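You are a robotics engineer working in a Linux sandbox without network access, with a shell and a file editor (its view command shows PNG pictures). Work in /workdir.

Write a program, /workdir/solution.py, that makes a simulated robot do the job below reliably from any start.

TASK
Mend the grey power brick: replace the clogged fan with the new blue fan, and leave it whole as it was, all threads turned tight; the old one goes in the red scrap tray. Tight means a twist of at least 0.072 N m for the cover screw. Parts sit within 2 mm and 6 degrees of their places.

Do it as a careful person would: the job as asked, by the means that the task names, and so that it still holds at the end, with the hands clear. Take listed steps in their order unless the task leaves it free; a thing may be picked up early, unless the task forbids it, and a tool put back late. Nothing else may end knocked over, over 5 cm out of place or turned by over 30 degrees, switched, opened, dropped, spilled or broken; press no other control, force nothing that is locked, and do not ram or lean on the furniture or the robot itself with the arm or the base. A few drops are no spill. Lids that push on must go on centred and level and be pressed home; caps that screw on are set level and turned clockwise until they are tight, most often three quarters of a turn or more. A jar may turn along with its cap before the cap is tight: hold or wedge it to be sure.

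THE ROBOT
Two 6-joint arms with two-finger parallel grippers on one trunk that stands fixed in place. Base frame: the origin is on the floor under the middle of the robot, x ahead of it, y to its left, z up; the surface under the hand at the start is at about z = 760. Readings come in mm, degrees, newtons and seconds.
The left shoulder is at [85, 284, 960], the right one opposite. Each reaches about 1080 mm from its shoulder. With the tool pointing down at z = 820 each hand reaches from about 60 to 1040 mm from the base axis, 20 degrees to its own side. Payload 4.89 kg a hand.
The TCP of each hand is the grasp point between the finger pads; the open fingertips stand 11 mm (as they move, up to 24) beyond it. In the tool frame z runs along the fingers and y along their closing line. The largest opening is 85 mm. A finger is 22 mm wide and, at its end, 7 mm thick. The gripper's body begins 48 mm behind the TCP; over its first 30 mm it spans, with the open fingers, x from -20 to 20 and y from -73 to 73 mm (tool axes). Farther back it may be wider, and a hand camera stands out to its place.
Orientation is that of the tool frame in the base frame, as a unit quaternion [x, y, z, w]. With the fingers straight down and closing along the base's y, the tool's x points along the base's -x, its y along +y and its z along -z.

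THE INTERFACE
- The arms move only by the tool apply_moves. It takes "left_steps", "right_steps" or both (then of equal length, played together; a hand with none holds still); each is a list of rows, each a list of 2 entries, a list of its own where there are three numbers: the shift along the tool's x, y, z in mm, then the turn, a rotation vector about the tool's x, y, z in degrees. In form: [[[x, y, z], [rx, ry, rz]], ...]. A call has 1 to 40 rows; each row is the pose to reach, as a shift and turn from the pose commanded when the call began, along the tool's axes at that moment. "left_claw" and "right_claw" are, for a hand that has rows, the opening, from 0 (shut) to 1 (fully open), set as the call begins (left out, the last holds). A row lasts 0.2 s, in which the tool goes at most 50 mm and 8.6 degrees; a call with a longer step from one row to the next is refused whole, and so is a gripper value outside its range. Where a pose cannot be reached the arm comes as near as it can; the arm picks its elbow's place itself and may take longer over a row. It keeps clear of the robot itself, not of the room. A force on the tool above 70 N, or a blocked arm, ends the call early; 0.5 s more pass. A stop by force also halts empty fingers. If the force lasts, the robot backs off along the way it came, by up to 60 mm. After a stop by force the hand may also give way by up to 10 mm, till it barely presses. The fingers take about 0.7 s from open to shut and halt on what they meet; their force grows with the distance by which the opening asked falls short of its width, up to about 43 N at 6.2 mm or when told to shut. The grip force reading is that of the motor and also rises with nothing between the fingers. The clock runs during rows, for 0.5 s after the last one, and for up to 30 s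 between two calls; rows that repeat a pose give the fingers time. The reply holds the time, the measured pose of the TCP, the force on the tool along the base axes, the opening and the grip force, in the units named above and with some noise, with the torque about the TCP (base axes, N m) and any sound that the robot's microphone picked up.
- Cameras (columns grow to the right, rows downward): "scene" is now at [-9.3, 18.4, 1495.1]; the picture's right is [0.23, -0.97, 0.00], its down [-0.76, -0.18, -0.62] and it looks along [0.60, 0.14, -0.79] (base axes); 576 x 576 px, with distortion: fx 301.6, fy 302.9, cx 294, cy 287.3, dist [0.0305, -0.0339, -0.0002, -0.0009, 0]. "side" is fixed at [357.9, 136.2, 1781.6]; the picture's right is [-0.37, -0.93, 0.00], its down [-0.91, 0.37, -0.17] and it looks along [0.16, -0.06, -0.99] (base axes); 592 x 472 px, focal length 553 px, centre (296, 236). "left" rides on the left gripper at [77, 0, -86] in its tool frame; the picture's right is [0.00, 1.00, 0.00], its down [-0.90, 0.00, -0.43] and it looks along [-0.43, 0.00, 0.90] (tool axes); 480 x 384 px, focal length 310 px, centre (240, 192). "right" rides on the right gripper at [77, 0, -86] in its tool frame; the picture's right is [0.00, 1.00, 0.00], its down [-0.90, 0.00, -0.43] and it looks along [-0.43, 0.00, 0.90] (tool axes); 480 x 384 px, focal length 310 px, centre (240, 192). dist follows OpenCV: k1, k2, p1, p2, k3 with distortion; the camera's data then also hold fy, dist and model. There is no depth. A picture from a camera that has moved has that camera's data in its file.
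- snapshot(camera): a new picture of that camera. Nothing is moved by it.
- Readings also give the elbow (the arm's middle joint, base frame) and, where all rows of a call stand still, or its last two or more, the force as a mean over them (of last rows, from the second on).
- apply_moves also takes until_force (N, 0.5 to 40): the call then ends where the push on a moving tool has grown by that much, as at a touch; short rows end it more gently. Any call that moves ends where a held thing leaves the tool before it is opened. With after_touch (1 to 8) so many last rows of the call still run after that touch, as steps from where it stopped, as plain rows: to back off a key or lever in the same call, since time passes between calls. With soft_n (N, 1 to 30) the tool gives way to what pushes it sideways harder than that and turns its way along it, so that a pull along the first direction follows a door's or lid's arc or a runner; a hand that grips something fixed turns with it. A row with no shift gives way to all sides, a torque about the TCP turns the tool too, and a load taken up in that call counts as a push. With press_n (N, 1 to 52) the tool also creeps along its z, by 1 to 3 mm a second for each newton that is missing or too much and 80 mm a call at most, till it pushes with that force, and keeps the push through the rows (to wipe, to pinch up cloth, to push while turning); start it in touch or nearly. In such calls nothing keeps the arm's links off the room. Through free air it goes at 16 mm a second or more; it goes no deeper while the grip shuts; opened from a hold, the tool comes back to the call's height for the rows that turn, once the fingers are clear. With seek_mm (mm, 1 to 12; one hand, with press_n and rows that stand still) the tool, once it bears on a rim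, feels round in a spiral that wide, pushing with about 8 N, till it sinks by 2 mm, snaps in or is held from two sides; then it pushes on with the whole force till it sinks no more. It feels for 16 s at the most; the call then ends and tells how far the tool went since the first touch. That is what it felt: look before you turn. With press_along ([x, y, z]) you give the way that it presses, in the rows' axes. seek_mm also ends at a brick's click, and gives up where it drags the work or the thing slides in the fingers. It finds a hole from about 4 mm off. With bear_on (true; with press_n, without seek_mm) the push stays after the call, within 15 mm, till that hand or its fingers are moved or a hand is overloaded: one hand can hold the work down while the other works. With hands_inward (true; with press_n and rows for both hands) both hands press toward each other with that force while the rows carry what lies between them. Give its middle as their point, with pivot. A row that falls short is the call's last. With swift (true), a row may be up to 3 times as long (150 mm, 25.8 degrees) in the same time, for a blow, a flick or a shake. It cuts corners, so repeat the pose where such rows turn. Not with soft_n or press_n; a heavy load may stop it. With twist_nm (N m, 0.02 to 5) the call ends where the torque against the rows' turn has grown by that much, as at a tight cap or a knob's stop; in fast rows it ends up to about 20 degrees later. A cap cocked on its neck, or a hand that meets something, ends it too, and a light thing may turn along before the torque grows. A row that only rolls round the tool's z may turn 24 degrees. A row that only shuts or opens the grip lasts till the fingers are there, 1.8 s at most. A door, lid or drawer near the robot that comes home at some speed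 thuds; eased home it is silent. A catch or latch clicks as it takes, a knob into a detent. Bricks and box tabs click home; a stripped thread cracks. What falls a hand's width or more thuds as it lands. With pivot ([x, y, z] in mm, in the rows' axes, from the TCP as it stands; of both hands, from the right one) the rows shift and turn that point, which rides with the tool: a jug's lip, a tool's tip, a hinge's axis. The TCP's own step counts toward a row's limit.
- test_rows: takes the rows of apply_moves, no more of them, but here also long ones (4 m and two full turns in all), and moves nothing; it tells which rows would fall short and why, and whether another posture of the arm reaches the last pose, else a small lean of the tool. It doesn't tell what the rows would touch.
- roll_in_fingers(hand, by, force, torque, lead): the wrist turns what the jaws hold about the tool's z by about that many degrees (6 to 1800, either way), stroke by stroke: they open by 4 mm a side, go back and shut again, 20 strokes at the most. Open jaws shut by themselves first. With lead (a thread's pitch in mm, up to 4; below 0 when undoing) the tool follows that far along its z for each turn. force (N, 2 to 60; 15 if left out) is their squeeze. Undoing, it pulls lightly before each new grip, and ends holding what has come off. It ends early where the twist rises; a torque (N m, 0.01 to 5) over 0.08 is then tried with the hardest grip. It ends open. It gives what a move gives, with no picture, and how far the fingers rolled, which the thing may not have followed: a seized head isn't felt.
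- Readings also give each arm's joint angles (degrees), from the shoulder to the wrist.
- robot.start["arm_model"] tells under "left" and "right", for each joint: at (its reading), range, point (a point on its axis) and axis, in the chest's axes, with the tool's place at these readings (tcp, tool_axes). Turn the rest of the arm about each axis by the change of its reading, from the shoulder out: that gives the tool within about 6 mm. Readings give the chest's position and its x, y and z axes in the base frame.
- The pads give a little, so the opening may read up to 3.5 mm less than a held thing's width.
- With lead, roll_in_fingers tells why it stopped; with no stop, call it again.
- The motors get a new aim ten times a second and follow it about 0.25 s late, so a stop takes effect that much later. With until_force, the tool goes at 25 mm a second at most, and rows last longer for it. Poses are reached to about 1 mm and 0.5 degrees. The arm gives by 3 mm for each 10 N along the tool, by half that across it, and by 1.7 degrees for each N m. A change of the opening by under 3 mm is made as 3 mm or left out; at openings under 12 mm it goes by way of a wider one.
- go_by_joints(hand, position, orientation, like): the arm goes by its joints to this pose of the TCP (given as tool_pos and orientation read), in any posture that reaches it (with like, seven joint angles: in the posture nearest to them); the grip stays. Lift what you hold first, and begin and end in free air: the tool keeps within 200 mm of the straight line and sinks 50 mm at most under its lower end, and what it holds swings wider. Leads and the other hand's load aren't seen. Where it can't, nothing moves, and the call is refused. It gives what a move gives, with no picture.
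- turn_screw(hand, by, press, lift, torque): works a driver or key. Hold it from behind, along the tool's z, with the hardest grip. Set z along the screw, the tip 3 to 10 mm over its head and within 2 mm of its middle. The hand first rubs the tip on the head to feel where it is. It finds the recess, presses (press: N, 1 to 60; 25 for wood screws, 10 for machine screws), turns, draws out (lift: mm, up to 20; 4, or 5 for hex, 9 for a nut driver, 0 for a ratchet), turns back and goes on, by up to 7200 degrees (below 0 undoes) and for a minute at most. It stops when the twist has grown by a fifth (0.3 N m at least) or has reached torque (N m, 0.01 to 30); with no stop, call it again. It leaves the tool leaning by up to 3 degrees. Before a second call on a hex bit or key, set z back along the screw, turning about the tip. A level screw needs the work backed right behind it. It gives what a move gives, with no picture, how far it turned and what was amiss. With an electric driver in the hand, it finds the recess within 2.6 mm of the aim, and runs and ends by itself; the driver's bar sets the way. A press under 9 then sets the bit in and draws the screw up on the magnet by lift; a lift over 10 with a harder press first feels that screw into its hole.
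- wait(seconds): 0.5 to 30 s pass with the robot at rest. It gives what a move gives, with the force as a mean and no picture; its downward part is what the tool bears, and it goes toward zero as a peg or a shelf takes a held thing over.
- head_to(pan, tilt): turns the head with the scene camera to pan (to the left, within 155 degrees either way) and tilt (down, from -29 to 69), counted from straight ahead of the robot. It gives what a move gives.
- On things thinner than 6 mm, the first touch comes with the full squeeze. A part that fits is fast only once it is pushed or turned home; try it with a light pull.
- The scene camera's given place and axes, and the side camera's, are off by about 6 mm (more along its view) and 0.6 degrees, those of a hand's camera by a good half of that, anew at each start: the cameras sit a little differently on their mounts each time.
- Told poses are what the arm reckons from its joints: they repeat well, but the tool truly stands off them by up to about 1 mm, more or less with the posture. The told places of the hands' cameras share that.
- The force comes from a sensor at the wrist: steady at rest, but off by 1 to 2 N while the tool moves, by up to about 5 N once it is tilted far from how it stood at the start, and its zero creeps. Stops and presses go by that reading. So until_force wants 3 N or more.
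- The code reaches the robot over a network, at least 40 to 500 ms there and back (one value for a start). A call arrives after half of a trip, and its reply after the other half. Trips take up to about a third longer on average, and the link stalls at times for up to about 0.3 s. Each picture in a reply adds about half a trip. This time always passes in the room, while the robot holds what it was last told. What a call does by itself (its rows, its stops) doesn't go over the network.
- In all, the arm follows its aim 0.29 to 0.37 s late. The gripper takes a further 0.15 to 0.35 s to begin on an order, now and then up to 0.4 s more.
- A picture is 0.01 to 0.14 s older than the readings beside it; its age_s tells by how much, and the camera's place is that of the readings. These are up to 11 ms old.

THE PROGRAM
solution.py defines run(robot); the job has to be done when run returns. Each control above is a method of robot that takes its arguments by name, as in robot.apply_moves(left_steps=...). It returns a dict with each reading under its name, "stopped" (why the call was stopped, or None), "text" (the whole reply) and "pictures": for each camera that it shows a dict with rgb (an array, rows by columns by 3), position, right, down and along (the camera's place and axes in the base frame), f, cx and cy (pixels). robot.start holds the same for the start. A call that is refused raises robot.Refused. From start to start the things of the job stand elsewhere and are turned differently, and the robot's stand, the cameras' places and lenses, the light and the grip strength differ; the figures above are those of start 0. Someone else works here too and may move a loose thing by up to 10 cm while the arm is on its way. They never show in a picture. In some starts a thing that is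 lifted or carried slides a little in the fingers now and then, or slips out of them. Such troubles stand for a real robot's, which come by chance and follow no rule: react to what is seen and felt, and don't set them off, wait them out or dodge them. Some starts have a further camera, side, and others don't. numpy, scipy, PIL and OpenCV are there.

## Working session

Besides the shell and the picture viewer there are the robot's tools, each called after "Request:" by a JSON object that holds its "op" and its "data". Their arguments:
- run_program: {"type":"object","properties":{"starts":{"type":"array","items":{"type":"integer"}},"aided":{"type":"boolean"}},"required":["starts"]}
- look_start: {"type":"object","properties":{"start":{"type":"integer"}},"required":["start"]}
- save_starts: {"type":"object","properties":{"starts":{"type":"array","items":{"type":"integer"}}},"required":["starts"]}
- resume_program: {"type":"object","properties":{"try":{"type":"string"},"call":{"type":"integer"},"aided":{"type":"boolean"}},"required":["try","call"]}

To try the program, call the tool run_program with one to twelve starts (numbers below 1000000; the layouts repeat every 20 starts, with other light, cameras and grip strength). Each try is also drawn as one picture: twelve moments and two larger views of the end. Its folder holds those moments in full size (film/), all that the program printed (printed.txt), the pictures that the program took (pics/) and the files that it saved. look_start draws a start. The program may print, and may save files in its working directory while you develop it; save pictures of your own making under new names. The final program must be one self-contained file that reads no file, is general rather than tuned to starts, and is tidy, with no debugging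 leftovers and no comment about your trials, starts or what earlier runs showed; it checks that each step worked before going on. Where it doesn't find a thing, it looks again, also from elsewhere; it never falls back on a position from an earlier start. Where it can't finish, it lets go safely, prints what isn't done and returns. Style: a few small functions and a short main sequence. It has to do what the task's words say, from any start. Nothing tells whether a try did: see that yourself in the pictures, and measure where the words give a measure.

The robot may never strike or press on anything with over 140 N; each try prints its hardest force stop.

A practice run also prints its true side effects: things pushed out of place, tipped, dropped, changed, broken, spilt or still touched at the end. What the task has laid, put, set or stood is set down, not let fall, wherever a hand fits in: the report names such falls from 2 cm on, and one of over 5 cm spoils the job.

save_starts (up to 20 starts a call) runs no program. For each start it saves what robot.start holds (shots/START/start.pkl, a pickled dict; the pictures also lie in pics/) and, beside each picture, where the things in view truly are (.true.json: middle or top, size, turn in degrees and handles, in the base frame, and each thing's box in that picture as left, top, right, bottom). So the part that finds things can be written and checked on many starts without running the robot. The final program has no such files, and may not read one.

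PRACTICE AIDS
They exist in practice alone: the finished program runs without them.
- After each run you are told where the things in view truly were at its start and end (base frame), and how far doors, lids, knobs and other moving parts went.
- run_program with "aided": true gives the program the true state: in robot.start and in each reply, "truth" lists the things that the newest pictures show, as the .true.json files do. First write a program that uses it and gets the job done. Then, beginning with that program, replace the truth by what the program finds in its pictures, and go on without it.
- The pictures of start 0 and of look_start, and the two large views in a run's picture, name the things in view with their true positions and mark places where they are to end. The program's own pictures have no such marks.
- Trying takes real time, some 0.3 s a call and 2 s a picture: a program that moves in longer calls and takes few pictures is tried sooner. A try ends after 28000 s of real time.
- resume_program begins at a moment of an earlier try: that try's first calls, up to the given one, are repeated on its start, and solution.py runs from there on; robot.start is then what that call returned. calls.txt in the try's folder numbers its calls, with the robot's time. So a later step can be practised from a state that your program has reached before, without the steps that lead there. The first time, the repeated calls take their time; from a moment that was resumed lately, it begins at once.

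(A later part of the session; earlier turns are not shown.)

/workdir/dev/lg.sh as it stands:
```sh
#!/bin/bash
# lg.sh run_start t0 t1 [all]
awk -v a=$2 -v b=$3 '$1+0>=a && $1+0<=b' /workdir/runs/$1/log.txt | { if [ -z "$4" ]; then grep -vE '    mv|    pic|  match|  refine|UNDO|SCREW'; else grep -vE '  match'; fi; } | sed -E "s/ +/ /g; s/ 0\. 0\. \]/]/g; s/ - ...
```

Request:
{"op": "run_program", "data": {"starts": [0,1,3,5,7,8,9,15], "aided": true}}

```text
start 0: the program ran to its end; ended at 475 s after 257 calls; force stops 0; side effects: none; picture: runs/058_start0/film.png
truly, at the start (base frame, mm): grey power brick middle [759.0, 216.0, 777.0], turned -137.0 degrees; new blue fan middle [681.0, 106.0, 765.0], turned 23.0 degrees; brick cover middle [759.0, 216.0, 797.0], turned -137.0 degrees; cover screw middle [801.0, 282.0, 799.0], turned -137.0 degrees; cover screw middle [828.0, 253.0, 799.0], turned -137.0 degrees; cover screw middle [690.0, 178.0, 799.0], turned -137.0 degrees; cover screw middle [718.0, 149.0, 799.0], turned -137.0 degrees; scrap top [387.0, -52.0, 764.0], turned -138.0 degrees; laptop power button middle [726.0, -90.0, 769.0], slid to -0.0 (shut 0.0, open 2.0); red scrap tray middle [387.0, -52.0, 771.0], turned -138.0 degrees; cleaning cloth middle [553.0, -272.0, 761.0], its own corners [[540.0, -159.0, 761.0], [442.0, -281.0, 761.0], [563.0, -382.0, 761.0], [661.0, -259.0, 761.0]], 100% lying open; cross screwdriver middle [563.0, 175.0, 775.0], turned -149.0 degrees; laptop lid middle [878.0, -166.0, 881.0], turned to 108.1 degrees (shut 0.0, open 125.0); pen middle [647.0, -364.0, 765.0], turned -127.0 degrees; stapler arm middle [749.0, -383.0, 801.0], turned to -0.0 degrees (shut 0.0, open 9.0); laptop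 middle [885.0, -21.0, 768.0], turned 177.0 degrees
truly, at the end (base frame, mm): grey power brick middle [759.0, 213.0, 777.0], turned -134.0 degrees; new blue fan middle [681.0, 106.0, 765.0], turned 23.0 degrees; brick cover middle [759.0, 213.0, 797.0], turned -134.0 degrees; cover screw middle [798.0, 281.0, 802.0], turned 14.0 degrees; cover screw middle [827.0, 253.0, 802.0], turned 59.0 degrees; cover screw middle [692.0, 173.0, 802.0], turned -25.0 degrees; cover screw middle [721.0, 145.0, 802.0], turned 39.0 degrees; scrap top [387.0, -52.0, 764.0], turned -138.0 degrees; parts dish middle [902.0, 173.0, 770.0], turned -135.0 degrees; cross screwdriver middle [563.0, 175.0, 775.0], turned -149.0 degrees; laptop middle [885.0, -21.0, 768.0], turned 177.0 degrees; base cover middle [1147.0, 241.0, 800.0], turned -138.0 degrees; kitchen scale tare button middle [438.0, -756.0, 719.0], slid to -0.0 (shut 0.0, open 2.0); power brick middle [1143.0, 237.0, 780.0], turned -138.0 degrees; yellow cloth middle [1014.0, 523.0, 774.0], its own corners [[1071.0, 565.0, 761.0], [989.0, 553.0, 761.0], [920.0, 435.0, 761.0], [1122.0, 513.0, 761.0]], 26% lying open
truly, parts that move: laptop power button slides from 0 (shut) to 2 (open) mm: -0 at the start, -0 to -0 on the way, -0 at the end; laptop lid turns from 0 (shut) to 125 (open) degrees: 108.1 at the start, 108.1 to 108.1 on the way, 108.1 at the end; stapler arm turns from 0 (shut) to 9 (open) degrees: -0 at the start, -0 to -0 on the way, -0 at the end; kitchen scale tare button slides from 0 (shut) to 2 (open) mm: -0 at the start, -0 to -0 on the way, -0 at the end; blower rotor turns from 0 (shut) to 360 (open) degrees: -0 at the start, -0 to -0 on the way, -0 at the end
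FAILED in cycles 471.7 ValueError('The truth value of an array with more than one element is ambiguous. Use a.any() or a.all()')

start 1: the program ran to its end; ended at 785 s after 445 calls; force stops 0; side effects: none; picture: runs/058_start1/film.png
truly, at the start (base frame, mm): grey power brick middle [602.0, -94.0, 777.0], turned -134.0 degrees; new blue fan middle [758.0, 174.0, 765.0], turned -151.0 degrees; brick cover middle [602.0, -94.0, 797.0], turned -134.0 degrees; cover screw middle [535.0, -136.0, 799.0], turned -134.0 degrees; cover screw middle [564.0, -163.0, 799.0], turned -134.0 degrees; scrap top [452.0, -90.0, 764.0], turned -112.0 degrees; cross screwdriver middle [574.0, 78.0, 775.0], turned -133.0 degrees; cleaning cloth middle [623.0, -343.0, 761.0], its own corners [[611.0, -229.0, 761.0], [513.0, -352.0, 761.0], [634.0, -452.0, 761.0], [732.0, -330.0, 761.0]], 100% lying open; pen middle [718.0, -435.0, 765.0], turned -127.0 degrees; red scrap tray middle [452.0, -90.0, 771.0], turned -112.0 degrees; stapler arm middle [820.0, -454.0, 801.0], turned to -0.0 degrees (shut 0.0, open 9.0); stapler middle [820.0, -452.0, 776.0], turned -123.0 degrees; parts dish middle [972.0, 103.0, 770.0], turned -135.0 degrees
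truly, at the end (base frame, mm): grey power brick middle [595.0, -100.0, 777.0], turned -136.0 degrees; new blue fan middle [758.0, 174.0, 765.0], turned -151.0 degrees; brick cover middle [596.0, -102.0, 800.0], turned -134.0 degrees; cover screw middle [635.0, -33.0, 802.0], turned 82.0 degrees; cover screw middle [663.0, -62.0, 802.0], turned -62.0 degrees; cover screw middle [526.0, -139.0, 802.0], turned 118.0 degrees; cover screw middle [556.0, -170.0, 803.0], turned 46.0 degrees; scrap top [452.0, -90.0, 764.0], turned -112.0 degrees; laptop power button middle [796.0, -161.0, 769.0], slid to -0.0 (shut 0.0, open 2.0); red scrap tray middle [452.0, -90.0, 771.0], turned -112.0 degrees; cross screwdriver middle [574.0, 78.0, 775.0], turned -133.0 degrees; cleaning cloth middle [623.0, -343.0, 761.0], its own corners [[611.0, -229.0, 761.0], [513.0, -352.0, 761.0], [634.0, -452.0, 761.0], [732.0, -330.0, 761.0]], 100% lying open; laptop lid middle [948.0, -237.0, 881.0], turned to 108.1 degrees (shut 0.0, open 125.0); pen middle [718.0, -435.0, 765.0], turned -127.0 degrees; laptop middle [956.0, -92.0, 768.0], turned 177.0 degrees; stapler arm middle [820.0, -454.0, 801.0], turned to -0.0 degrees (shut 0.0, open 9.0)
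truly, parts that move: stapler arm turns from 0 (shut) to 9 (open) degrees: -0 at the start, -0 to -0 on the way, -0 at the end; laptop lid turns from 0 (shut) to 125 (open) degrees: 108.1 at the start, 108.1 to 108.1 on the way, 108.1 at the end; laptop power button slides from 0 (shut) to 2 (open) mm: -0 at the start, -0 to -0 on the way, -0 at the end
done 781.7 real 1142

start 3: the program ran to its end; ended at 381 s after 162 calls; force stops 0; side effects: none; picture: runs/058_start3/film.png
truly, at the start (base frame, mm): grey power brick middle [711.0, 136.0, 777.0], turned -106.0 degrees; new blue fan middle [575.0, -18.0, 765.0], turned -77.0 degrees; brick cover middle [711.0, 136.0, 797.0], turned -106.0 degrees; cover screw middle [714.0, 214.0, 799.0], turned -106.0 degrees; cover screw middle [752.0, 203.0, 799.0], turned -106.0 degrees; cover screw middle [671.0, 69.0, 799.0], turned -106.0 degrees; cover screw middle [709.0, 57.0, 799.0], turned -106.0 degrees; scrap top [406.0, -106.0, 764.0], turned 129.0 degrees; red scrap tray middle [406.0, -106.0, 771.0], turned 129.0 degrees; laptop power button middle [725.0, -161.0, 769.0], slid to -0.0 (shut 0.0, open 2.0); cleaning cloth middle [552.0, -343.0, 761.0], its own corners [[540.0, -229.0, 761.0], [442.0, -352.0, 761.0], [563.0, -453.0, 761.0], [661.0, -330.0, 761.0]], 100% lying open; laptop lid middle [878.0, -237.0, 881.0], turned to 108.1 degrees (shut 0.0, open 125.0); cross screwdriver middle [518.0, 129.0, 775.0], turned -135.0 degrees; pen middle [647.0, -435.0, 765.0], turned -127.0 degrees
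truly, at the end (base frame, mm): grey power brick middle [712.0, 137.0, 777.0], turned -105.0 degrees; new blue fan middle [575.0, -18.0, 765.0], turned -77.0 degrees; brick cover middle [712.0, 137.0, 797.0], turned -106.0 degrees; cover screw middle [720.0, 218.0, 798.0], turned 125.0 degrees; cover screw middle [751.0, 205.0, 802.0], turned 95.0 degrees; cover screw middle [673.0, 69.0, 802.0], turned 92.0 degrees; cover screw middle [711.0, 58.0, 802.0], turned 108.0 degrees; scrap top [406.0, -106.0, 764.0], turned 129.0 degrees; parts dish middle [902.0, 103.0, 770.0], turned -135.0 degrees; cross screwdriver middle [518.0, 129.0, 775.0], turned -135.0 degrees; laptop middle [885.0, -92.0, 768.0], turned 177.0 degrees; laptop lid middle [878.0, -237.0, 881.0], turned to 108.1 degrees (shut 0.0, open 125.0)
truly, parts that move: laptop power button slides from 0 (shut) to 2 (open) mm: -0 at the start, -0 to -0 on the way, -0 at the end; laptop lid turns from 0 (shut) to 125 (open) degrees: 108.1 at the start, 108.1 to 108.1 on the way, 108.1 at the end
done 376.9 real 541

start 5: the program ran to its end; ended at 359 s after 170 calls; force stops 0; side effects: none; picture: runs/058_start5/film.png
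truly, at the start (base frame, mm): grey power brick middle [689.0, 75.0, 777.0], turned -146.0 degrees; new blue fan middle [450.0, 20.0, 765.0], turned -134.0 degrees; brick cover middle [689.0, 75.0, 797.0], turned -146.0 degrees; cover screw middle [741.0, 134.0, 799.0], turned -146.0 degrees; cover screw middle [763.0, 101.0, 799.0], turned -146.0 degrees; cover screw middle [615.0, 49.0, 799.0], turned -146.0 degrees; cover screw middle [637.0, 16.0, 799.0], turned -146.0 degrees; scrap top [395.0, -113.0, 764.0], turned -110.0 degrees; cross screwdriver middle [576.0, 91.0, 775.0], turned -138.0 degrees; red scrap tray middle [395.0, -113.0, 771.0], turned -110.0 degrees; cleaning cloth middle [552.0, -343.0, 761.0], its own corners [[540.0, -229.0, 761.0], [442.0, -352.0, 761.0], [563.0, -453.0, 761.0], [661.0, -330.0, 761.0]], 100% lying open; laptop lid middle [878.0, -237.0, 881.0], turned to 108.1 degrees (shut 0.0, open 125.0); pen middle [647.0, -435.0, 765.0], turned -127.0 degrees
truly, at the end (base frame, mm): grey power brick middle [696.0, 77.0, 777.0], turned -143.0 degrees; new blue fan middle [450.0, 20.0, 765.0], turned -134.0 degrees; brick cover middle [695.0, 77.0, 799.0], turned -144.0 degrees; cover screw middle [752.0, 135.0, 801.0], turned 53.0 degrees; cover screw middle [769.0, 106.0, 802.0], turned 71.0 degrees; cover screw middle [680.0, -71.0, 763.0], turned -66.0 degrees; cover screw middle [658.0, -41.0, 763.0], turned 44.0 degrees; scrap top [395.0, -113.0, 764.0], turned -110.0 degrees; cross screwdriver middle [576.0, 91.0, 775.0], turned -138.0 degrees; laptop power button middle [725.0, -161.0, 769.0], slid to -0.0 (shut 0.0, open 2.0); parts dish middle [902.0, 103.0, 770.0], turned -135.0 degrees; laptop middle [885.0, -92.0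, 768.0], turned 177.0 degrees; laptop lid middle [878.0, -237.0, 881.0], turned to 108.1 degrees (shut 0.0, open 125.0); kitchen scale tare button middle [438.0, -827.0, 719.0], slid to -0.0 (shut 0.0, open 2.0)
truly, parts that move: laptop lid turns from 0 (shut) to 125 (open) degrees: 108.1 at the start, 108.1 to 108.1 on the way, 108.1 at the end; kitchen scale tare button slides from 0 (shut) to 2 (open) mm: -0 at the start, -0 to -0 on the way, -0 at the end; laptop power button slides from 0 (shut) to 2 (open) mm: -0 at the start, -0 to -0 on the way, -0 at the end; stapler arm turns from 0 (shut) to 9 (open) degrees: -0 at the start, -0 to -0 on the way, -0 at the end; blower rotor turns from 0 (shut) to 360 (open) degrees: -0 at the start, -0 to -0 on the way, -0 at the end
done 355.7 real 531

start 7: the program ran to its end; ended at 470 s after 223 calls; force stops 0; side effects: none; picture: runs/058_start7/film.png
truly, at the start (base frame, mm): grey power brick middle [705.0, 126.0, 777.0], turned -130.0 degrees; new blue fan middle [582.0, -4.0, 765.0], turned -5.0 degrees; brick cover middle [705.0, 126.0, 797.0], turned -130.0 degrees; cover screw middle [739.0, 197.0, 799.0], turned -130.0 degrees; cover screw middle [770.0, 171.0, 799.0], turned -130.0 degrees; cover screw middle [641.0, 81.0, 799.0], turned -130.0 degrees; cover screw middle [672.0, 55.0, 799.0], turned -130.0 degrees; scrap top [349.0, -82.0, 764.0], turned -137.0 degrees; cross screwdriver middle [577.0, 140.0, 775.0], turned -145.0 degrees; cleaning cloth middle [552.0, -343.0, 761.0], its own corners [[540.0, -229.0, 761.0], [442.0, -352.0, 761.0], [563.0, -453.0, 761.0], [661.0, -330.0, 761.0]], 100% lying open; red scrap tray middle [349.0, -82.0, 771.0], turned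 -137.0 degrees; laptop lid middle [878.0, -237.0, 881.0], turned to 108.1 degrees (shut 0.0, open 125.0); pen middle [647.0, -435.0, 765.0], turned -127.0 degrees
truly, at the end (base frame, mm): grey power brick middle [705.0, 126.0, 777.0], turned -130.0 degrees; new blue fan middle [582.0, -4.0, 765.0], turned -5.0 degrees; brick cover middle [705.0, 126.0, 797.0], turned -130.0 degrees; cover screw middle [738.0, 197.0, 802.0], turned 71.0 degrees; cover screw middle [769.0, 171.0, 802.0], turned 127.0 degrees; cover screw middle [641.0, 81.0, 802.0], turned 79.0 degrees; cover screw middle [672.0, 55.0, 802.0], turned -57.0 degrees; scrap top [349.0, -82.0, 764.0], turned -137.0 degrees; parts dish middle [902.0, 103.0, 770.0], turned -135.0 degrees; cross screwdriver middle [577.0, 140.0, 775.0], turned -145.0 degrees; laptop middle [885.0, -92.0, 768.0], turned 177.0 degrees; kitchen scale tare button middle [438.0, -827.0, 719.0], slid to -0.0 (shut 0.0, open 2.0)
truly, parts that move: laptop lid turns from 0 (shut) to 125 (open) degrees: 108.1 at the start, 108.1 to 108.1 on the way, 108.1 at the end; kitchen scale tare button slides from 0 (shut) to 2 (open) mm: -0 at the start, -0 to -0 on the way, -0 at the end; laptop power button slides from 0 (shut) to 2 (open) mm: -0 at the start, -0 to -0 on the way, -0 at the end; blower rotor turns from 0 (shut) to 360 (open) degrees: -0 at the start, -0 to -0 on the way, -0 at the end
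FAILED in cycles 466.0 ValueError('The truth value of an array with more than one element is ambiguous. Use a.any() or a.all()')

start 8: the program ran to its end; ended at 296 s after 135 calls; force stops 0; side effects: none; picture: runs/058_start8/film.png
truly, at the start (base frame, mm): grey power brick middle [697.0, 204.0, 777.0], turned -155.0 degrees; new blue fan middle [558.0, 110.0, 765.0], turned -110.0 degrees; brick cover middle [697.0, 204.0, 797.0], turned -155.0 degrees; cover screw middle [757.0, 254.0, 799.0], turned -155.0 degrees; cover screw middle [774.0, 218.0, 799.0], turned -155.0 degrees; cover screw middle [620.0, 189.0, 799.0], turned -155.0 degrees; cover screw middle [637.0, 153.0, 799.0], turned -155.0 degrees; scrap top [459.0, 33.0, 764.0], turned -36.0 degrees; red scrap tray middle [459.0, 33.0, 771.0], turned -36.0 degrees; cross screwdriver middle [548.0, 196.0, 775.0], turned -132.0 degrees; cleaning cloth middle [588.0, -237.0, 761.0], its own corners [[576.0, -123.0, 761.0], [477.0, -246.0, 761.0], [598.0, -347.0, 761.0], [697.0, -224.0, 761.0]], 100% lying open
truly, at the end (base frame, mm): grey power brick middle [696.0, 204.0, 777.0], turned -154.0 degrees; new blue fan middle [558.0, 110.0, 765.0], turned -110.0 degrees; brick cover middle [696.0, 204.0, 797.0], turned -154.0 degrees; cover screw middle [756.0, 255.0, 802.0], turned 58.0 degrees; cover screw middle [773.0, 219.0, 802.0], turned 51.0 degrees; cover screw middle [619.0, 189.0, 802.0], turned 50.0 degrees; cover screw middle [637.0, 153.0, 802.0], turned 53.0 degrees; scrap top [459.0, 33.0, 764.0], turned -36.0 degrees; parts dish middle [937.0, 209.0, 770.0], turned -135.0 degrees; cross screwdriver middle [548.0, 196.0, 775.0], turned -132.0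 degrees; laptop middle [920.0, 14.0, 768.0], turned 177.0 degrees; laptop lid middle [913.0, -131.0, 881.0], turned to 108.1 degrees (shut 0.0, open 125.0); kitchen scale tare button middle [473.0, -721.0, 719.0], slid to -0.0 (shut 0.0, open 2.0)
truly, parts that move: kitchen scale tare button slides from 0 (shut) to 2 (open) mm: -0 at the start, -0 to -0 on the way, -0 at the end; laptop lid turns from 0 (shut) to 125 (open) degrees: 108.1 at the start, 108.1 to 108.1 on the way, 108.1 at the end; laptop power button slides from 0 (shut) to 2 (open) mm: -0 at the start, -0 to -0 on the way, -0 at the end
FAILED in cycles 292.9 ValueError('The truth value of an array with more than one element is ambiguous. Use a.any() or a.all()')

start 9: the program ran to its end; ended at 368 s after 164 calls; force stops 0; side effects: none; picture: runs/058_start9/film.png
truly, at the start (base frame, mm): grey power brick middle [634.0, 10.0, 777.0], turned -141.0 degrees; new blue fan middle [456.0, -27.0, 765.0], turned -103.0 degrees; brick cover middle [634.0, 10.0, 797.0], turned -141.0 degrees; cover screw middle [681.0, 73.0, 799.0], turned -141.0 degrees; cover screw middle [706.0, 42.0, 799.0], turned -141.0 degrees; scrap top [404.0, -150.0, 764.0], turned -101.0 degrees; cleaning cloth middle [553.0, -343.0, 761.0], its own corners [[540.0, -229.0, 761.0], [442.0, -352.0, 761.0], [563.0, -452.0, 761.0], [661.0, -330.0, 761.0]], 100% lying open; laptop lid middle [878.0, -237.0, 881.0], turned to 108.1 degrees (shut 0.0, open 125.0); pen middle [647.0, -435.0, 765.0], turned -127.0 degrees; stapler arm middle [749.0, -454.0, 801.0], turned to -0.0 degrees (shut 0.0, open 9.0); laptop power button middle [726.0, -161.0, 769.0], slid to -0.0 (shut 0.0, open 2.0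); stapler middle [750.0, -452.0, 776.0], turned -123.0 degrees; red scrap tray middle [404.0, -150.0, 771.0], turned -101.0 degrees; cross screwdriver middle [593.0, 139.0, 775.0], turned -104.0 degrees; laptop middle [885.0, -92.0, 768.0], turned 177.0 degrees
truly, at the end (base frame, mm): grey power brick middle [634.0, 10.0, 777.0], turned -140.0 degrees; new blue fan middle [456.0, -27.0, 765.0], turned -103.0 degrees; brick cover middle [634.0, 10.0, 797.0], turned -140.0 degrees; cover screw middle [686.0, 70.0, 805.0], turned 18.0 degrees; cover screw middle [705.0, 44.0, 802.0], turned 118.0 degrees; cover screw middle [566.0, -32.0, 811.0], turned -2.0 degrees; cover screw middle [589.0, -55.0, 802.0], turned 129.0 degrees; scrap top [404.0, -150.0, 764.0], turned -101.0 degrees; laptop power button middle [726.0, -161.0, 769.0], slid to -0.0 (shut 0.0, open 2.0); cross screwdriver middle [593.0, 139.0, 775.0], turned -104.0 degrees; laptop lid middle [878.0, -237.0, 881.0], turned to 108.1 degrees (shut 0.0, open 125.0); laptop middle [885.0, -92.0, 768.0], turned 177.0 degrees; parts dish middle [902.0, 103.0, 770.0], turned -135.0 degrees; red scrap tray middle [404.0, -150.0, 771.0], turned -101.0 degrees; cleaning cloth middle [553.0, -343.0, 761.0], its own corners [[540.0, -229.0, 761.0], [442.0, -352.0, 761.0], [563.0, -452.0, 761.0], [661.0, -330.0, 761.0]], 100% lying open; kitchen scale tare button middle [438.0, -827.0, 719.0], slid to -0.0 (shut 0.0, open 2.0)
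truly, parts that move: laptop lid turns from 0 (shut) to 125 (open) degrees: 108.1 at the start, 108.1 to 108.1 on the way, 108.1 at the end; stapler arm turns from 0 (shut) to 9 (open) degrees: -0 at the start, -0 to -0 on the way, -0 at the end; laptop power button slides from 0 (shut) to 2 (open) mm: -0 at the start, -0 to -0 on the way, -0 at the end; kitchen scale tare button slides from 0 (shut) to 2 (open) mm: -0 at the start, -0 to -0 on the way, -0 at the end
done 364.1 real 547

start 15: the program ran to its end; ended at 398 s after 220 calls; force stops 0; side effects: none; picture: runs/058_start15/film.png
truly, at the start (base frame, mm): grey power brick middle [624.0, 100.0, 777.0], turned -140.0 degrees; new blue fan middle [454.0, 133.0, 765.0], turned -141.0 degrees; brick cover middle [624.0, 100.0, 797.0], turned -140.0 degrees; cover screw middle [669.0, 164.0, 799.0], turned -140.0 degrees; cover screw middle [695.0, 134.0, 799.0], turned -140.0 degrees; cover screw middle [553.0, 67.0, 799.0], turned -140.0 degrees; cover screw middle [578.0, 36.0, 799.0], turned -140.0 degrees; scrap top [379.0, 28.0, 764.0], turned -143.0 degrees; cleaning cloth middle [588.0, -237.0, 761.0], its own corners [[576.0, -123.0, 761.0], [477.0, -246.0, 761.0], [598.0, -346.0, 761.0], [697.0, -224.0, 761.0]], 100% lying open; laptop power button middle [761.0, -55.0, 769.0], slid to -0.0 (shut 0.0, open 2.0); cross screwdriver middle [607.0, 219.0, 775.0], turned -148.0 degrees; laptop lid middle [913.0, -131.0, 881.0], turned to 108.1 degrees (shut 0.0, open 125.0); pen middle [682.0, -329.0, 765.0], turned -127.0 degrees; stapler arm middle [784.0, -348.0, 801.0], turned to -0.0 degrees (shut 0.0, open 9.0); stapler middle [785.0, -346.0, 776.0], turned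 -123.0 degrees; red scrap tray middle [379.0, 28.0, 771.0], turned -143.0 degrees
truly, at the end (base frame, mm): grey power brick middle [620.0, 100.0, 777.0], turned -139.0 degrees; new blue fan middle [454.0, 133.0, 765.0], turned -141.0 degrees; brick cover middle [620.0, 100.0, 800.0], turned -140.0 degrees; cover screw middle [665.0, 165.0, 802.0], turned -89.0 degrees; cover screw middle [691.0, 134.0, 802.0], turned 85.0 degrees; cover screw middle [545.0, 70.0, 803.0], turned 77.0 degrees; cover screw middle [575.0, 35.0, 802.0], turned 78.0 degrees; scrap top [379.0, 28.0, 764.0], turned -143.0 degrees; cross screwdriver middle [607.0, 219.0, 775.0], turned -148.0 degrees; laptop power button middle [761.0, -55.0, 769.0], slid to -0.0 (shut 0.0, open 2.0); laptop lid middle [913.0, -131.0, 881.0], turned to 108.1 degrees (shut 0.0, open 125.0); red scrap tray middle [379.0, 28.0, 771.0], turned -143.0 degrees; laptop middle [920.0, 14.0, 768.0], turned 177.0 degrees; kitchen scale tare button middle [473.0, -720.0, 719.0], slid to -0.0 (shut 0.0, open 2.0); cleaning cloth middle [588.0, -237.0, 761.0], its own corners [[576.0, -123.0, 761.0], [477.0, -246.0, 761.0], [598.0, -346.0, 761.0], [697.0, -224.0, 761.0]], 100% lying open; parts dish middle [937.0, 209.0, 770.0], turned -135.0 degrees
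truly, parts that move: laptop power button slides from 0 (shut) to 2 (open) mm: -0 at the start, -0 to -0 on the way, -0 at the end; laptop lid turns from 0 (shut) to 125 (open) degrees: 108.1 at the start, 108.1 to 108.1 on the way, 108.1 at the end; stapler arm turns from 0 (shut) to 9 (open) degrees: -0 at the start, -0 to -0 on the way, -0 at the end; kitchen scale tare button slides from 0 (shut) to 2 (open) mm: -0 at the start, -0 to -0 on the way, -0 at the end
done 395.3 real 595
```

```bash
cd /workdir; for f in runs/058_*/log.txt; do echo $f; grep -E 'RESULT' $f | cut -c15-200 | sed 's/array//; s/  */ /g; s/RESULT//; s/True //'; done
```

```text
runs/058_start0/log.txt
ESULT s2 GOOD (2, ([ 0.3, -0.6])) F -0.2 moved [-0.1 0.4 -0. ] 
ESULT w BAD (14, ([-0.4, -0. ])) F -0.9 moved [-1.9 2.5 0.7] c z40 t3 (-75 -22 42 t0) (-75 18 42 t0) (75 -21 44 t10) (77 18 42 t0)
runs/058_start1/log.txt
ESULT slipped
ESULT s2 BAD (0, ([-0.1, -0. ])) F 2.0 moved [ 0.9 -0.2 -0.6] c z40 t1 (-76 -20 40 t0) (-77 20 41 t0) (76 -20 41 t0) (77 21 42 t8)
ESULT w BAD False (12, ([ 0.6, -0.1])) F 2.9 moved [ 1.6 -0.3 0.2] popsnap c z40 t1 (-78 -20 41 t0) (-76 20 41 t0) (74 -25 41 t0) (76 18 42 t1)
ESULT LOST
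runs/058_start15/log.txt
ESULT s1 GOOD (14, ([0.4, 0.2])) F 1.1 moved [ 1.1 -0.2 -1. ] 
ESULT s2 BAD (9, ([ 0.7, -0.4])) F 2.5 moved [-0.2 0.1 0.6] c z40 t2 (-78 -20 42 t0) (-77 21 42 t0) (75 -26 43 t2) (75 20 42 t0)
ESULT LOST
runs/058_start3/log.txt
ESULT s1 BAD (5, ([-0.2, -0.6])) F 1.9 moved [-0.4 -0.5 -0.1] c z37 t0 (-80 -14 38 t2) (-76 19 42 t0) (76 -19 42 t0) (76 20 42 t0)
ESULT LOST
runs/058_start5/log.txt
ESULT s1 BAD (12, ([ 0. , -0.7])) F -0.7 moved [-6.7 0.5 0.9] c z39 t3 (-80 -14 41 t3) (-77 19 42 t0) (99 110 3 t83) (99 73 3 t83)
ESULT LOST
runs/058_start7/log.txt
ESULT s2 GOOD (6, ([0.2, 0. ])) F 0.1 moved [ 0.3 -0.3 -0.1] 
ESULT w GOOD (2, ([-0.2, 0. ])) F 1.3 moved [-0.4 0.4 0.1] 
runs/058_start8/log.txt
runs/058_start9/log.txt
ESULT s1 BAD (6, ([0.1, 0.2])) F 5.4 moved [ 0. -1.4 1. ] c z37 t0 (-78 -12 45 t2) (-76 20 43 t0) (79 -12 52 t83) (77 20 43 t0)
ESULT LOST
```

```bash
cd /workdir; ls runs | tail -12 | tr '\n' ' '; echo; for s in 3 9; do t=$(grep -m1 'RESULT' runs/058_start$s/log.txt | awk '{print $1}'); echo == $s $t; W=150 dev/lg.sh 058_start$s $(python -c "print($t-42)") $t all | grep -v STATE | cut -c1-150; done
```

```text
054_start14 055_start14 056_start14 057_start14 058_start0 058_start1 058_start15 058_start3 058_start5 058_start7 058_start8 058_start9 
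== 3 376.9
 335.1 #136 mv l 6 {swift: 1, claw: 0.847} [712.9, 136.3, 871.6] j7 86.8 F [0.7, -0.4, -0.4] Tz 0.01 op 72.5 gf 0.0 
 338.3 #137 mv l 11 {until_force: 8} [712.0, 136.2, 816.6] j7 86.7 F [0.1, -0.2, 0.5] Tz 0.03 op 72.5 gf 0.0 
 340.8 #138 mv l 1 {claw: 0.0} [711.9, 136.1, 816.8] j7 86.9 F [0.2, 0.0, 0.1] Tz 0.01 op 58.0 gf 44.4 
 340.8 #138 grip (left cover [712.3 136. 807.72 254.17] 74.17) -> True
 344.1 #139 mv l 11 [712.1, 136.0, 837.6] j7 86.9 F [0.1, -0.4, -1.3] Tz 0.0 op 58.0 gf 43.9 
 344.1 #139 take_out (cover) -> left
 345.5 #140 mv l 2 [712.0, 136.0, 854.4] j7 86.9 F [0.4, 0.0, -0.9] Tz 0.0 op 58.0 gf 43.5 
 348.4 #141 mv l 9 {swift: 1} [752.6, 123.6, 854.6] j7 -2.8 F [-0.1, 0.6, -0.6] Tz 0.01 op 58.0 gf 43.7 
 349.8 #143 pic left 178_left.png
 349.8 #143 refine (open case [712.3 136. 789.42 254.17]) {lift: 0.3} -> (0.70 [712.29 136.17 789.72 254.39])
 353.5 #144 mv l 9 {swift: 1} [712.1, 135.9, 855.1] j7 87.1 F [0.7, -0.2, -0.8] Tz 0.02 op 58.0 gf 43.5 
 353.5 #144 carry (left [712.29 136.17 807.72 254.39]) -> 816.80
 354.9 #146 pic left 182_left.png
 354.9 #146 refine (cover [712.5 135.8 846.02 254.42]) {tilt: 3, spans: (3.5, 1.8, 0.9)} -> (0.91 [712.81 135.25 846.63 254.37 0.25 -0.8 ])
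 356.8 #147 mv l 1 [711.0, 136.9, 854.9] j7 87.0 F [0.8, 0.3, -1.0] Tz 0.01 op 58.0 gf 42.9 
 356.8 #147 carry (left [712.29 136.17 807.72 254.39]) -> 816.19
 359.1 #148 mv l 6 {until_force: 8} [710.9, 136.9, 829.1] j7 86.9 F [0.0, -0.1, 0.0] Tz 0.02 op 58.0 gf 43.9 
 361.3 #149 mv l 6 {until_force: 4} [711.2, 137.0, 823.2] j7 86.8 F [0.2, -0.3, 0.1] Tz 0.02 op 58.0 gf 43.9 
 361.3 #149 feel_down (left 823.19) {beyond: 0} -> 0.01
 362.7 #151 pic left 187_left.png
 362.7 #151 refine (cover [711.67 136.44 814.83 254.37]) {tilt: 3, spans: (3.5, 1.8, 0.9)} -> (0.92 [711.34 136.51 814.8 254.38 -0.22 -0.63])
 364.6 #152 mv l 1 [712.1, 136.1, 822.8] j7 86.9 F [-0.1, 0.1, -1.2] Tz 0.02 op 58.0 gf 43.6 
 366.0 #153 mv l 1 [712.2, 136.2, 822.9] j7 86.9 F [0.2, 0.0, -0.5] Tz 0.02 op 58.0 gf 43.9 
 367.3 #154 mv l 1 [712.2, 136.9, 823.7] j7 86.9 F [0.0, 0.0, -0.7] Tz 0.0 op 58.0 gf 43.5 
 368.5 #155 mv l 1 [712.1, 136.8, 823.6] j7 86.9 F [0.6, -0.2, -0.5] Tz 0.0 op 58.0 gf 43.9 
 369.8 #156 mv l 1 [712.1, 136.7, 823.0] j7 86.9 F [0.1, 0.0, -0.7] Tz 0.0 op 58.0 gf 43.5 
 372.0 #157 mv l 6 [711.8, 136.6, 817.9] j7 86.8 F [0.6, 0.6, 1.5] Tz 0.01 op 58.0 gf 43.1 
 372.0 #157 lower_cover (left [712.29 136.17 807.72 254.39] 816.19) -> True
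 374.3 #158 mv l 4 {claw: 0.847} [711.3, 136.3, 872.0] j7 87.0 F [0.0, 0.0, -0.4] Tz 0.01 op 72.0 gf 0.0 
 376.9 #159 mv l 6 {swift: 1, claw: 1.0} [753.2, 124.5, 872.3] j7 -2.5 F [0.1, 0.3, -0.4] Tz 0.01 op 84.8 gf 0.0 
 376.9 #160 pic left 197_left.png
 376.9 #160 refine (power brick [712.29 136.17 807.72 254.39]) -> (0.96 [711.94 136.67 807.8 254.29])
 376.9 #160 locate (left power brick [712.29 136.17 807.72 254.39]) -> [711.94 136.67 807.72 254.29]
 376.9 #160 RESULT s1 BAD True (5, array([-0.2, -0.6])) F 1.9 moved [-0.4 -0.5 -0.1] c z37 t0 (-80 -14 38 t2) (-76 19 42 t0) (76 -19 42 t0) (76 20 42 
 376.9 #160 RESULT LOST
== 9 364.1
 323.3 #137 mv l 6 {swift: 1, claw: 0.847} [635.0, 9.1, 871.8] j7 64.2 F [1.2, 0.5, -0.4] Tz 0.03 op 72.0 gf 0.1 
 326.6 #138 mv l 12 {until_force: 8} [634.9, 8.8, 817.0] j7 64.1 F [1.1, 0.4, -0.4] Tz 0.03 op 72.0 gf 0.1 
 329.0 #139 mv l 1 {claw: 0.0} [634.9, 8.7, 817.2] j7 64.1 F [0.9, 0.5, 1.8] Tz 0.05 op 58.1 gf 40.1 
 329.0 #139 grip (left cover [634.88 9.26 807.42 219.44] 39.44) -> True
 332.2 #140 mv l 11 [634.5, 9.1, 837.8] j7 64.1 F [0.7, 0.5, -2.1] Tz 0.02 op 58.1 gf 39.7 
 332.2 #140 take_out (cover) -> left
 333.5 #141 mv l 2 [634.5, 9.1, 855.7] j7 64.1 F [1.4, 0.4, -1.6] Tz 0.02 op 58.1 gf 39.4 
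 336.2 #142 mv l 9 {swift: 1} [661.4, -23.5, 854.8] j7 -24.6 F [0.8, 0.5, -1.4] Tz 0.01 op 58.1 gf 40.0 
 337.5 #144 pic left 178_left.png
 337.5 #144 refine (open case [634.88 9.26 789.12 219.44]) {lift: 0.3} -> (0.73 [635.14 9.13 789.46 219.41])
 340.8 #145 mv l 9 {swift: 1} [635.5, 8.7, 855.4] j7 63.6 F [0.8, 0.1, -1.5] Tz 0.01 op 58.1 gf 39.7 
 340.8 #145 carry (left [635.14 9.13 807.42 219.41]) -> 817.20
 342.0 #147 pic left 181_left.png
 342.0 #147 refine (cover [635.48 9.26 845.62 219.18]) {tilt: 3, spans: (3.5, 1.8, 0.9)} -> (0.88 [635.73 8.79 845.64 218.91 -0.1 0.1 ])
 343.7 #148 mv l 1 [634.6, 8.9, 855.5] j7 64.4 F [0.6, 0.0, -1.2] Tz 0.01 op 58.1 gf 39.5 
 343.7 #148 carry (left [635.14 9.13 807.42 219.41]) -> 817.08
 345.8 #149 mv l 6 {until_force: 8} [634.8, 9.0, 830.1] j7 64.3 F [0.7, 0.0, -1.2] Tz 0.03 op 58.1 gf 39.5 
 348.2 #150 mv l 7 {until_force: 4} [634.9, 9.1, 824.1] j7 64.3 F [1.0, 0.1, -1.5] Tz 0.03 op 58.1 gf 39.2 
 348.2 #150 feel_down (left 824.08) {beyond: 0} -> 0.02
 349.4 #152 pic left 187_left.png
 349.4 #152 refine (cover [635.23 9.27 814.64 219.52]) {tilt: 3, spans: (3.5, 1.8, 0.9)} -> (0.90 [635.12 8.99 814.84 219.64 0.1 0.16])
 351.0 #153 mv l 1 [634.9, 9.0, 824.2] j7 64.3 F [1.0, 0.1, -1.3] Tz 0.02 op 58.1 gf 39.8 
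 352.1 #154 mv l 1 [635.0, 8.9, 823.2] j7 64.3 F [0.6, 0.1, -0.5] Tz 0.02 op 58.1 gf 39.9 
 353.3 #155 mv l 1 [634.7, 10.0, 824.1] j7 63.7 F [0.3, 0.1, -1.3] Tz 0.02 op 58.1 gf 39.2 
 354.5 #156 mv l 1 [634.8, 9.1, 823.7] j7 63.8 F [0.6, 0.4, -1.2] Tz 0.02 op 58.1 gf 39.6 
 355.7 #157 mv l 1 [634.7, 9.0, 824.6] j7 64.2 F [0.5, 0.3, -1.4] Tz 0.02 op 58.1 gf 39.8 
 356.8 #158 mv l 1 [634.7, 9.0, 823.2] j7 64.2 F [0.5, 0.7, -1.4] Tz 0.01 op 58.1 gf 39.6 
 359.0 #159 mv l 6 [635.3, 8.9, 820.5] j7 64.5 F [-1.0, -0.1, 5.0] Tz 0.1 op 58.1 gf 39.3 
 359.0 #159 lower_cover (left [635.14 9.13 807.42 219.41] 817.08) -> True
 361.5 #160 mv l 4 {claw: 0.847} [635.8, 9.9, 872.8] j7 64.1 F [0.8, 0.1, -0.8] Tz 0.01 op 72.0 gf 0.0 
 364.1 #161 mv l 6 {swift: 1, claw: 1.0} [662.4, -23.1, 871.1] j7 -24.8 F [1.0, 0.2, -0.9] Tz 0.01 op 85.2 gf 0.0 
 364.1 #162 pic left 197_left.png
 364.1 #162 refine (power brick [633.69 10.77 807.42 221.5]) -> (0.96 [634.24 10.15 807.57 220.41])
 364.1 #162 locate (left power brick [635.14 9.13 807.42 219.41]) -> [634.24 10.15 807.42 220.41]
 364.1 #162 RESULT s1 BAD True (6, array([0.1, 0.2])) F 5.4 moved [ 0. -1.4 1. ] c z37 t0 (-78 -12 45 t2) (-76 20 43 t0) (79 -12 52 t83) (77 20 43 t0)
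 364.1 #162 RESULT LOST
```

```bash
cd /workdir; ls runs/038_* -d; ls runs/038_start*/ | head -30 | tr '\n' ' '; echo; grep -l 'put_on_seat.*' runs/0[0-4]*/log.txt | while read f; do if grep -q '===== tighten_screws' $f; then echo -n "$(echo $f | cut -d/ -f2) "; fi; done
```

```text
runs/038_start2
runs/038_start3
runs/038_start4
runs/038_start5
runs/038_start6
runs/038_start7
runs/038_start8
runs/038_start9
runs/038_start2/: calls.txt film film.png log.txt map_close_up.png map_fit_new_fan.png map_get_bearings.png map_make_room.png map_open_up.png map_put_brick_back.png map_scrap_old_fan.png map_tighten_screws.png map_undo_screws.png pics printed.txt solution.py state_close_up.pkl state_fit_new_fan.pkl state_get_bearings.pkl state_make_room.pkl state_open_up.pkl state_put_brick_back.pkl state_scrap_old_fan.pkl state_survey.pkl state_tighten_screws.pkl state_undo_screws.pkl  runs/038_start3/: calls.txt 
031_start0 031_start1 031_start17 031_start19 038_start2 038_start3 038_start5 038_start7 038_start8 038_start9 045_start11 045_start12 045_start13 045_start14 045_start15 045_start16 045_start20 045_start21 045_start37 045_start39 
```

```bash
cd /workdir; for r in 031_start0 038_start3 038_start9; do t=$(grep '===== tighten_screws' runs/$r/log.txt | awk '{print $1}'); echo == $r $t; W=140 dev/lg.sh $r $(python -c "print($t-30)") $t all | grep -v '  pic' | cut -c1-140 | tail -19; done; grep -n -A28 'def put_on_seat' runs/038_start3/solution.py; grep -n -A12 'def feel_down' runs/038_start3/solution.py; grep -n -A3 '^COVER' runs/038_start3/solution.py
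```

```text
== 031_start0 469.5
 454.2 #222 carry (left [756.31 214. 807.82 224.12]) -> 816.87
 455.4 #224 pic left 264_left.png
 455.4 #224 refine (cover [755.99 213.63 829.15 224.]) {lift: 3, tilt: 3} -> (0.89 [755.97 213.68 829.05 223.92 -0.11 0.07])
 455.4 #224 refine (cover [757.53 215.11 829.15 224.]) {lift: 3, tilt: 3} -> (0.89 [755.97 213.68 829.05 223.92 -0.11 0.08])
 455.4 #224 measure_load (left) -> True
 456.6 #225 mv l 1 [756.7, 215.2, 837.9] j7 49.6 F [0.0, 0.3, -0.4] Tz 0.01 op 58.1 gf 42.3 
 456.6 #225 carry (left [756.31 214. 807.82 224.12]) -> 816.96
 457.9 #226 mv l 3 {until_force: 8} [756.8, 214.9, 823.1] j7 49.6 F [-0.5, -0.1, -0.2] Tz 0.03 op 58.1 gf 42.7 
 460.3 #227 mv l 11 {until_force: 4} [757.3, 214.6, 819.9] j7 50.1 F [0.5, 0.5, 0.0] Tz -0.04 op 58.1 gf 42.6 STOP 9  force on the tool chan
 460.3 #227 feel_down (left 816.96) -> 2.94
 464.2 #228 mv l 16 {press_n: 3.5} [756.6, 214.1, 817.1] j7 50.2 F [0.0, 0.3, 2.9] Tz 0.03 op 58.1 gf 42.5 
 464.2 #228 wiggle (left 0.70 0.70) -> None
 466.6 #229 mv l 4 {claw: 0.847} [756.3, 214.3, 871.0] j7 50.1 F [-0.2, 0.4, -0.7] Tz -0.01 op 72.0 gf 0.0 
 469.5 #230 mv l 6 {swift: 1, claw: 1.0} [786.1, 183.8, 871.5] j7 -38.0 F [-0.4, 0.3, -0.4] Tz 0.01 op 84.7 gf 0.0 
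 469.5 #231 pic left 271_left.png
 469.5 #231 refine (cover [756.31 214. 807.82 224.12]) {lift: 3} -> (0.98 [756.18 213.78 807.98 224.29])
 469.5 #231 sits_right (cover) -> True
 469.5 #231 put_on_seat (left) -> True
 469.5 #231 ===== tighten_screws real 694 wer brick [757.0, 214.0, 777.0] -136.0 0 | blue fan [732.0, 190.0, 795.0] -135.0 0 | ick cover [75
== 038_start3 859.5
 832.5 #368 carry (left [738.28 140.7 807.72 299.27]) -> 816.57
 834.4 #369 mv l 4 {until_force: 8} [738.2, 139.2, 822.8] j7 -48.5 F [-0.2, -0.1, 0.1] Tz 0.01 op 58.0 gf 43.7 
 837.0 #370 mv l 11 {until_force: 4} [738.4, 139.3, 819.5] j7 -48.4 F [-0.2, 0.0, 1.6] Tz 0.01 op 58.0 gf 43.7 STOP 8  force on the tool cha
 837.0 #370 feel_down (left 816.57) -> 2.93
 841.3 #371 mv l 16 {press_n: 3.5} [738.4, 139.3, 818.5] j7 -48.3 F [-0.6, 0.0, 2.9] Tz -0.05 op 58.0 gf 43.8 
 841.3 #371 wiggle (left 0.70 0.70) -> None
 845.5 #372 mv l 16 {press_n: 3.5} [738.2, 139.3, 818.5] j7 -48.3 F [-0.5, -0.7, 3.2] Tz 0.07 op 58.0 gf 43.5 
 845.5 #372 wiggle (left 1.20 1.20) -> None
 849.8 #373 mv l 16 {press_n: 3.5} [738.0, 139.6, 818.5] j7 -48.2 F [-0.5, 0.9, 3.5] Tz 0.11 op 58.0 gf 43.3 
 849.8 #373 wiggle (left 1.70 1.70) -> None
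 854.0 #374 mv l 16 {press_n: 3.5} [738.2, 139.1, 818.8] j7 -48.2 F [-0.3, 0.3, 3.5] Tz 0.01 op 58.0 gf 43.2 
 854.0 #374 wiggle (left 1.00 1.00) -> None
 856.7 #375 mv l 4 {claw: 0.847} [738.4, 139.4, 872.2] j7 -48.5 F [0.5, 0.1, -0.7] Tz 0.0 op 72.0 gf 0.0 
 859.5 #376 mv l 6 {swift: 1, claw: 1.0} [774.6, 161.4, 872.2] j7 39.2 F [-0.3, -0.7, -0.2] Tz 0.01 op 84.8 gf 0.0 
 859.5 #377 pic left 430_left.png
 859.5 #377 refine (cover [738.28 140.7 807.72 299.27]) {spans: (3.5, 1.8, 0.9)} -> (0.93 [738.07 140.43 807.83 300.48])
 859.5 #377 sits_right (cover) -> True
 859.5 #377 put_on_seat (left) -> True
 859.5 #377 ===== tighten_screws real 1314 wer brick [738.0, 140.0, 777.0] -59.0 0 | blue fan [756.0, 110.0, 795.0] -59.0 0 | ick cover [738
== 038_start9 637.4
 621.4 #290 pic left 335_left.png
 621.4 #290 refine (cover [635.71 5.54 827.41 219.82]) {tilt: 3, spans: (3.5, 1.8, 0.9)} -> (0.92 [635.99 5.16 827.61 219.86 0.08 -0.23])
 621.4 #290 refine (cover [634.07 4.18 827.41 219.82]) {tilt: 3, spans: (3.5, 1.8, 0.9)} -> (0.91 [635.99 5.16 827.62 219.86 0.07 -0.17])
 621.4 #290 measure_load (left) -> True
 623.0 #291 mv l 1 [635.7, 5.7, 837.1] j7 -115.1 F [0.9, 1.2, -1.8] Tz 0.01 op 58.1 gf 39.6 
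 623.0 #291 carry (left [635.67 5.13 807.42 219.96]) -> 816.90
 624.5 #292 mv l 3 {until_force: 8} [635.6, 5.7, 822.8] j7 -115.2 F [0.8, 1.1, -1.5] Tz 0.02 op 58.1 gf 39.6 
 626.1 #293 mv l 10 {until_force: 4} [635.6, 5.8, 819.6] j7 -115.0 F [0.8, 1.7, -4.9] Tz 0.03 op 58.1 gf 39.5 STOP 4  force on the tool chan
 628.2 #294 mv l 7 {until_force: 4} [635.8, 5.5, 818.7] j7 -115.1 F [0.4, 1.6, -0.5] Tz 0.05 op 58.1 gf 39.4 STOP 7  force on the tool chang
 628.2 #294 feel_down (left 816.90) -> 1.80
 632.3 #295 mv l 16 {press_n: 3.5} [635.4, 5.3, 817.0] j7 -114.7 F [0.7, 1.4, 3.6] Tz 0.02 op 58.1 gf 39.4 
 632.3 #295 wiggle (left 0.70 0.70) -> None
 634.9 #296 mv l 4 {claw: 0.847} [635.9, 5.6, 870.5] j7 -115.0 F [0.5, 1.3, -1.5] Tz 0.0 op 72.0 gf 0.0 
 637.4 #297 mv l 6 {swift: 1, claw: 1.0} [662.9, -27.2, 871.6] j7 -24.1 F [0.4, 1.2, -1.6] Tz 0.01 op 85.2 gf 0.1 
 637.4 #298 pic left 343_left.png
 637.4 #298 refine (cover [635.67 5.13 807.42 219.96]) {spans: (3.5, 1.8, 0.9)} -> (0.98 [635.32 4.72 807.46 219.99])
 637.4 #298 sits_right (cover) -> True
 637.4 #298 put_on_seat (left) -> True
 637.4 #298 ===== tighten_screws real 960 wer brick [635.0, 4.0, 777.0] -140.0 0 | blue fan [608.0, -18.0, 795.0] -140.0 0 | ick cover [635.
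867:def put_on_seat(job, hand):
868-    """Set the load on its seat in the brick; it must sink all the way."""
869-    model, seat = hand.load, job.seat(hand.load)
870-    awkward = abs(wrap(hand.hold[3], 180)) > 20 or hand.strain(seat[3] - hand.hold[3], seat) > 168
871-    if awkward or not measure_load(hand, hand.picture()):
872-        return False
873-    hand.carry(seat)
874-    picture = hand.picture()
875-    if model is not COVER and refine(picture, CASE, job.seat(CASE), spans=(1.8, 0.9))[0] < 0.25:
876-        return False
877-    if not measure_load(hand, picture) and model is not HOOD:
878-        return False
879-    z = hand.carry(seat)
880-    gap = hand.feel_down(z)
881-    for size in (0.7, 1.2, 1.7, 1.0):
882-        if 1.5 < gap < 9:
883-            hand.wiggle(size * (0.25 if model is HOOD else 1), size)
884-            gap = hand.position[2] - z
885-    if abs(gap) > 2.5:
886-        lift(job, hand)
887-        return False
888-    job.fallen[model.name] = seat
889-    hand.release(model.size[1] + 14)
890-    return press_hood(job) if model is HOOD else sits_right(job, model)
891-
892-
893-def sits_right(job, model):
894-    seat = job.seat(model)
895-    agreement, pose = refine(look(job.worker, seat, seat[2] + 65), model, seat, spans=(3.5, 1.8, 0.9))
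510:    def feel_down(self, z, beyond=4):
511-        """Sink till the tool bears on something, but only so far beyond z; tells how far above z it is."""
512-        free, (x, y, _) = self.force, self.aim
513-        touched = self.aim[2] > z + 7 and self.move(np.array([x, y, z + 6]), pace=(5, 8), until_force=8)
514-        for _ in range(3):
515-            if touched and self.force > free - 1:
516-                break
517-            touched = self.move(np.array([x, y, z - beyond]), pace=(1, 8), until_force=4)
518-            if not touched:
519-                break
520-        return self.position[2] - z
521-
522-    def wiggle(self, along, across):
40:COVER = Model("cover", (170, 58), 21, 180, [
41-    Patch(GREY, (85, 29), 4, "rim"), Patch(PAPER, (48, 20), 0, "flat"), Patch((140, 138, 130), (44, 16), 0)],
42-    10, (0, 0, 48), (Patch(BLACK, (16, 4), 0, at=(-27, 13)), Patch(PAPER, (7, 4), 0, at=(0, 13))))
43-BRICK = COVER._replace(name="power brick", height=48, depth=40)
```

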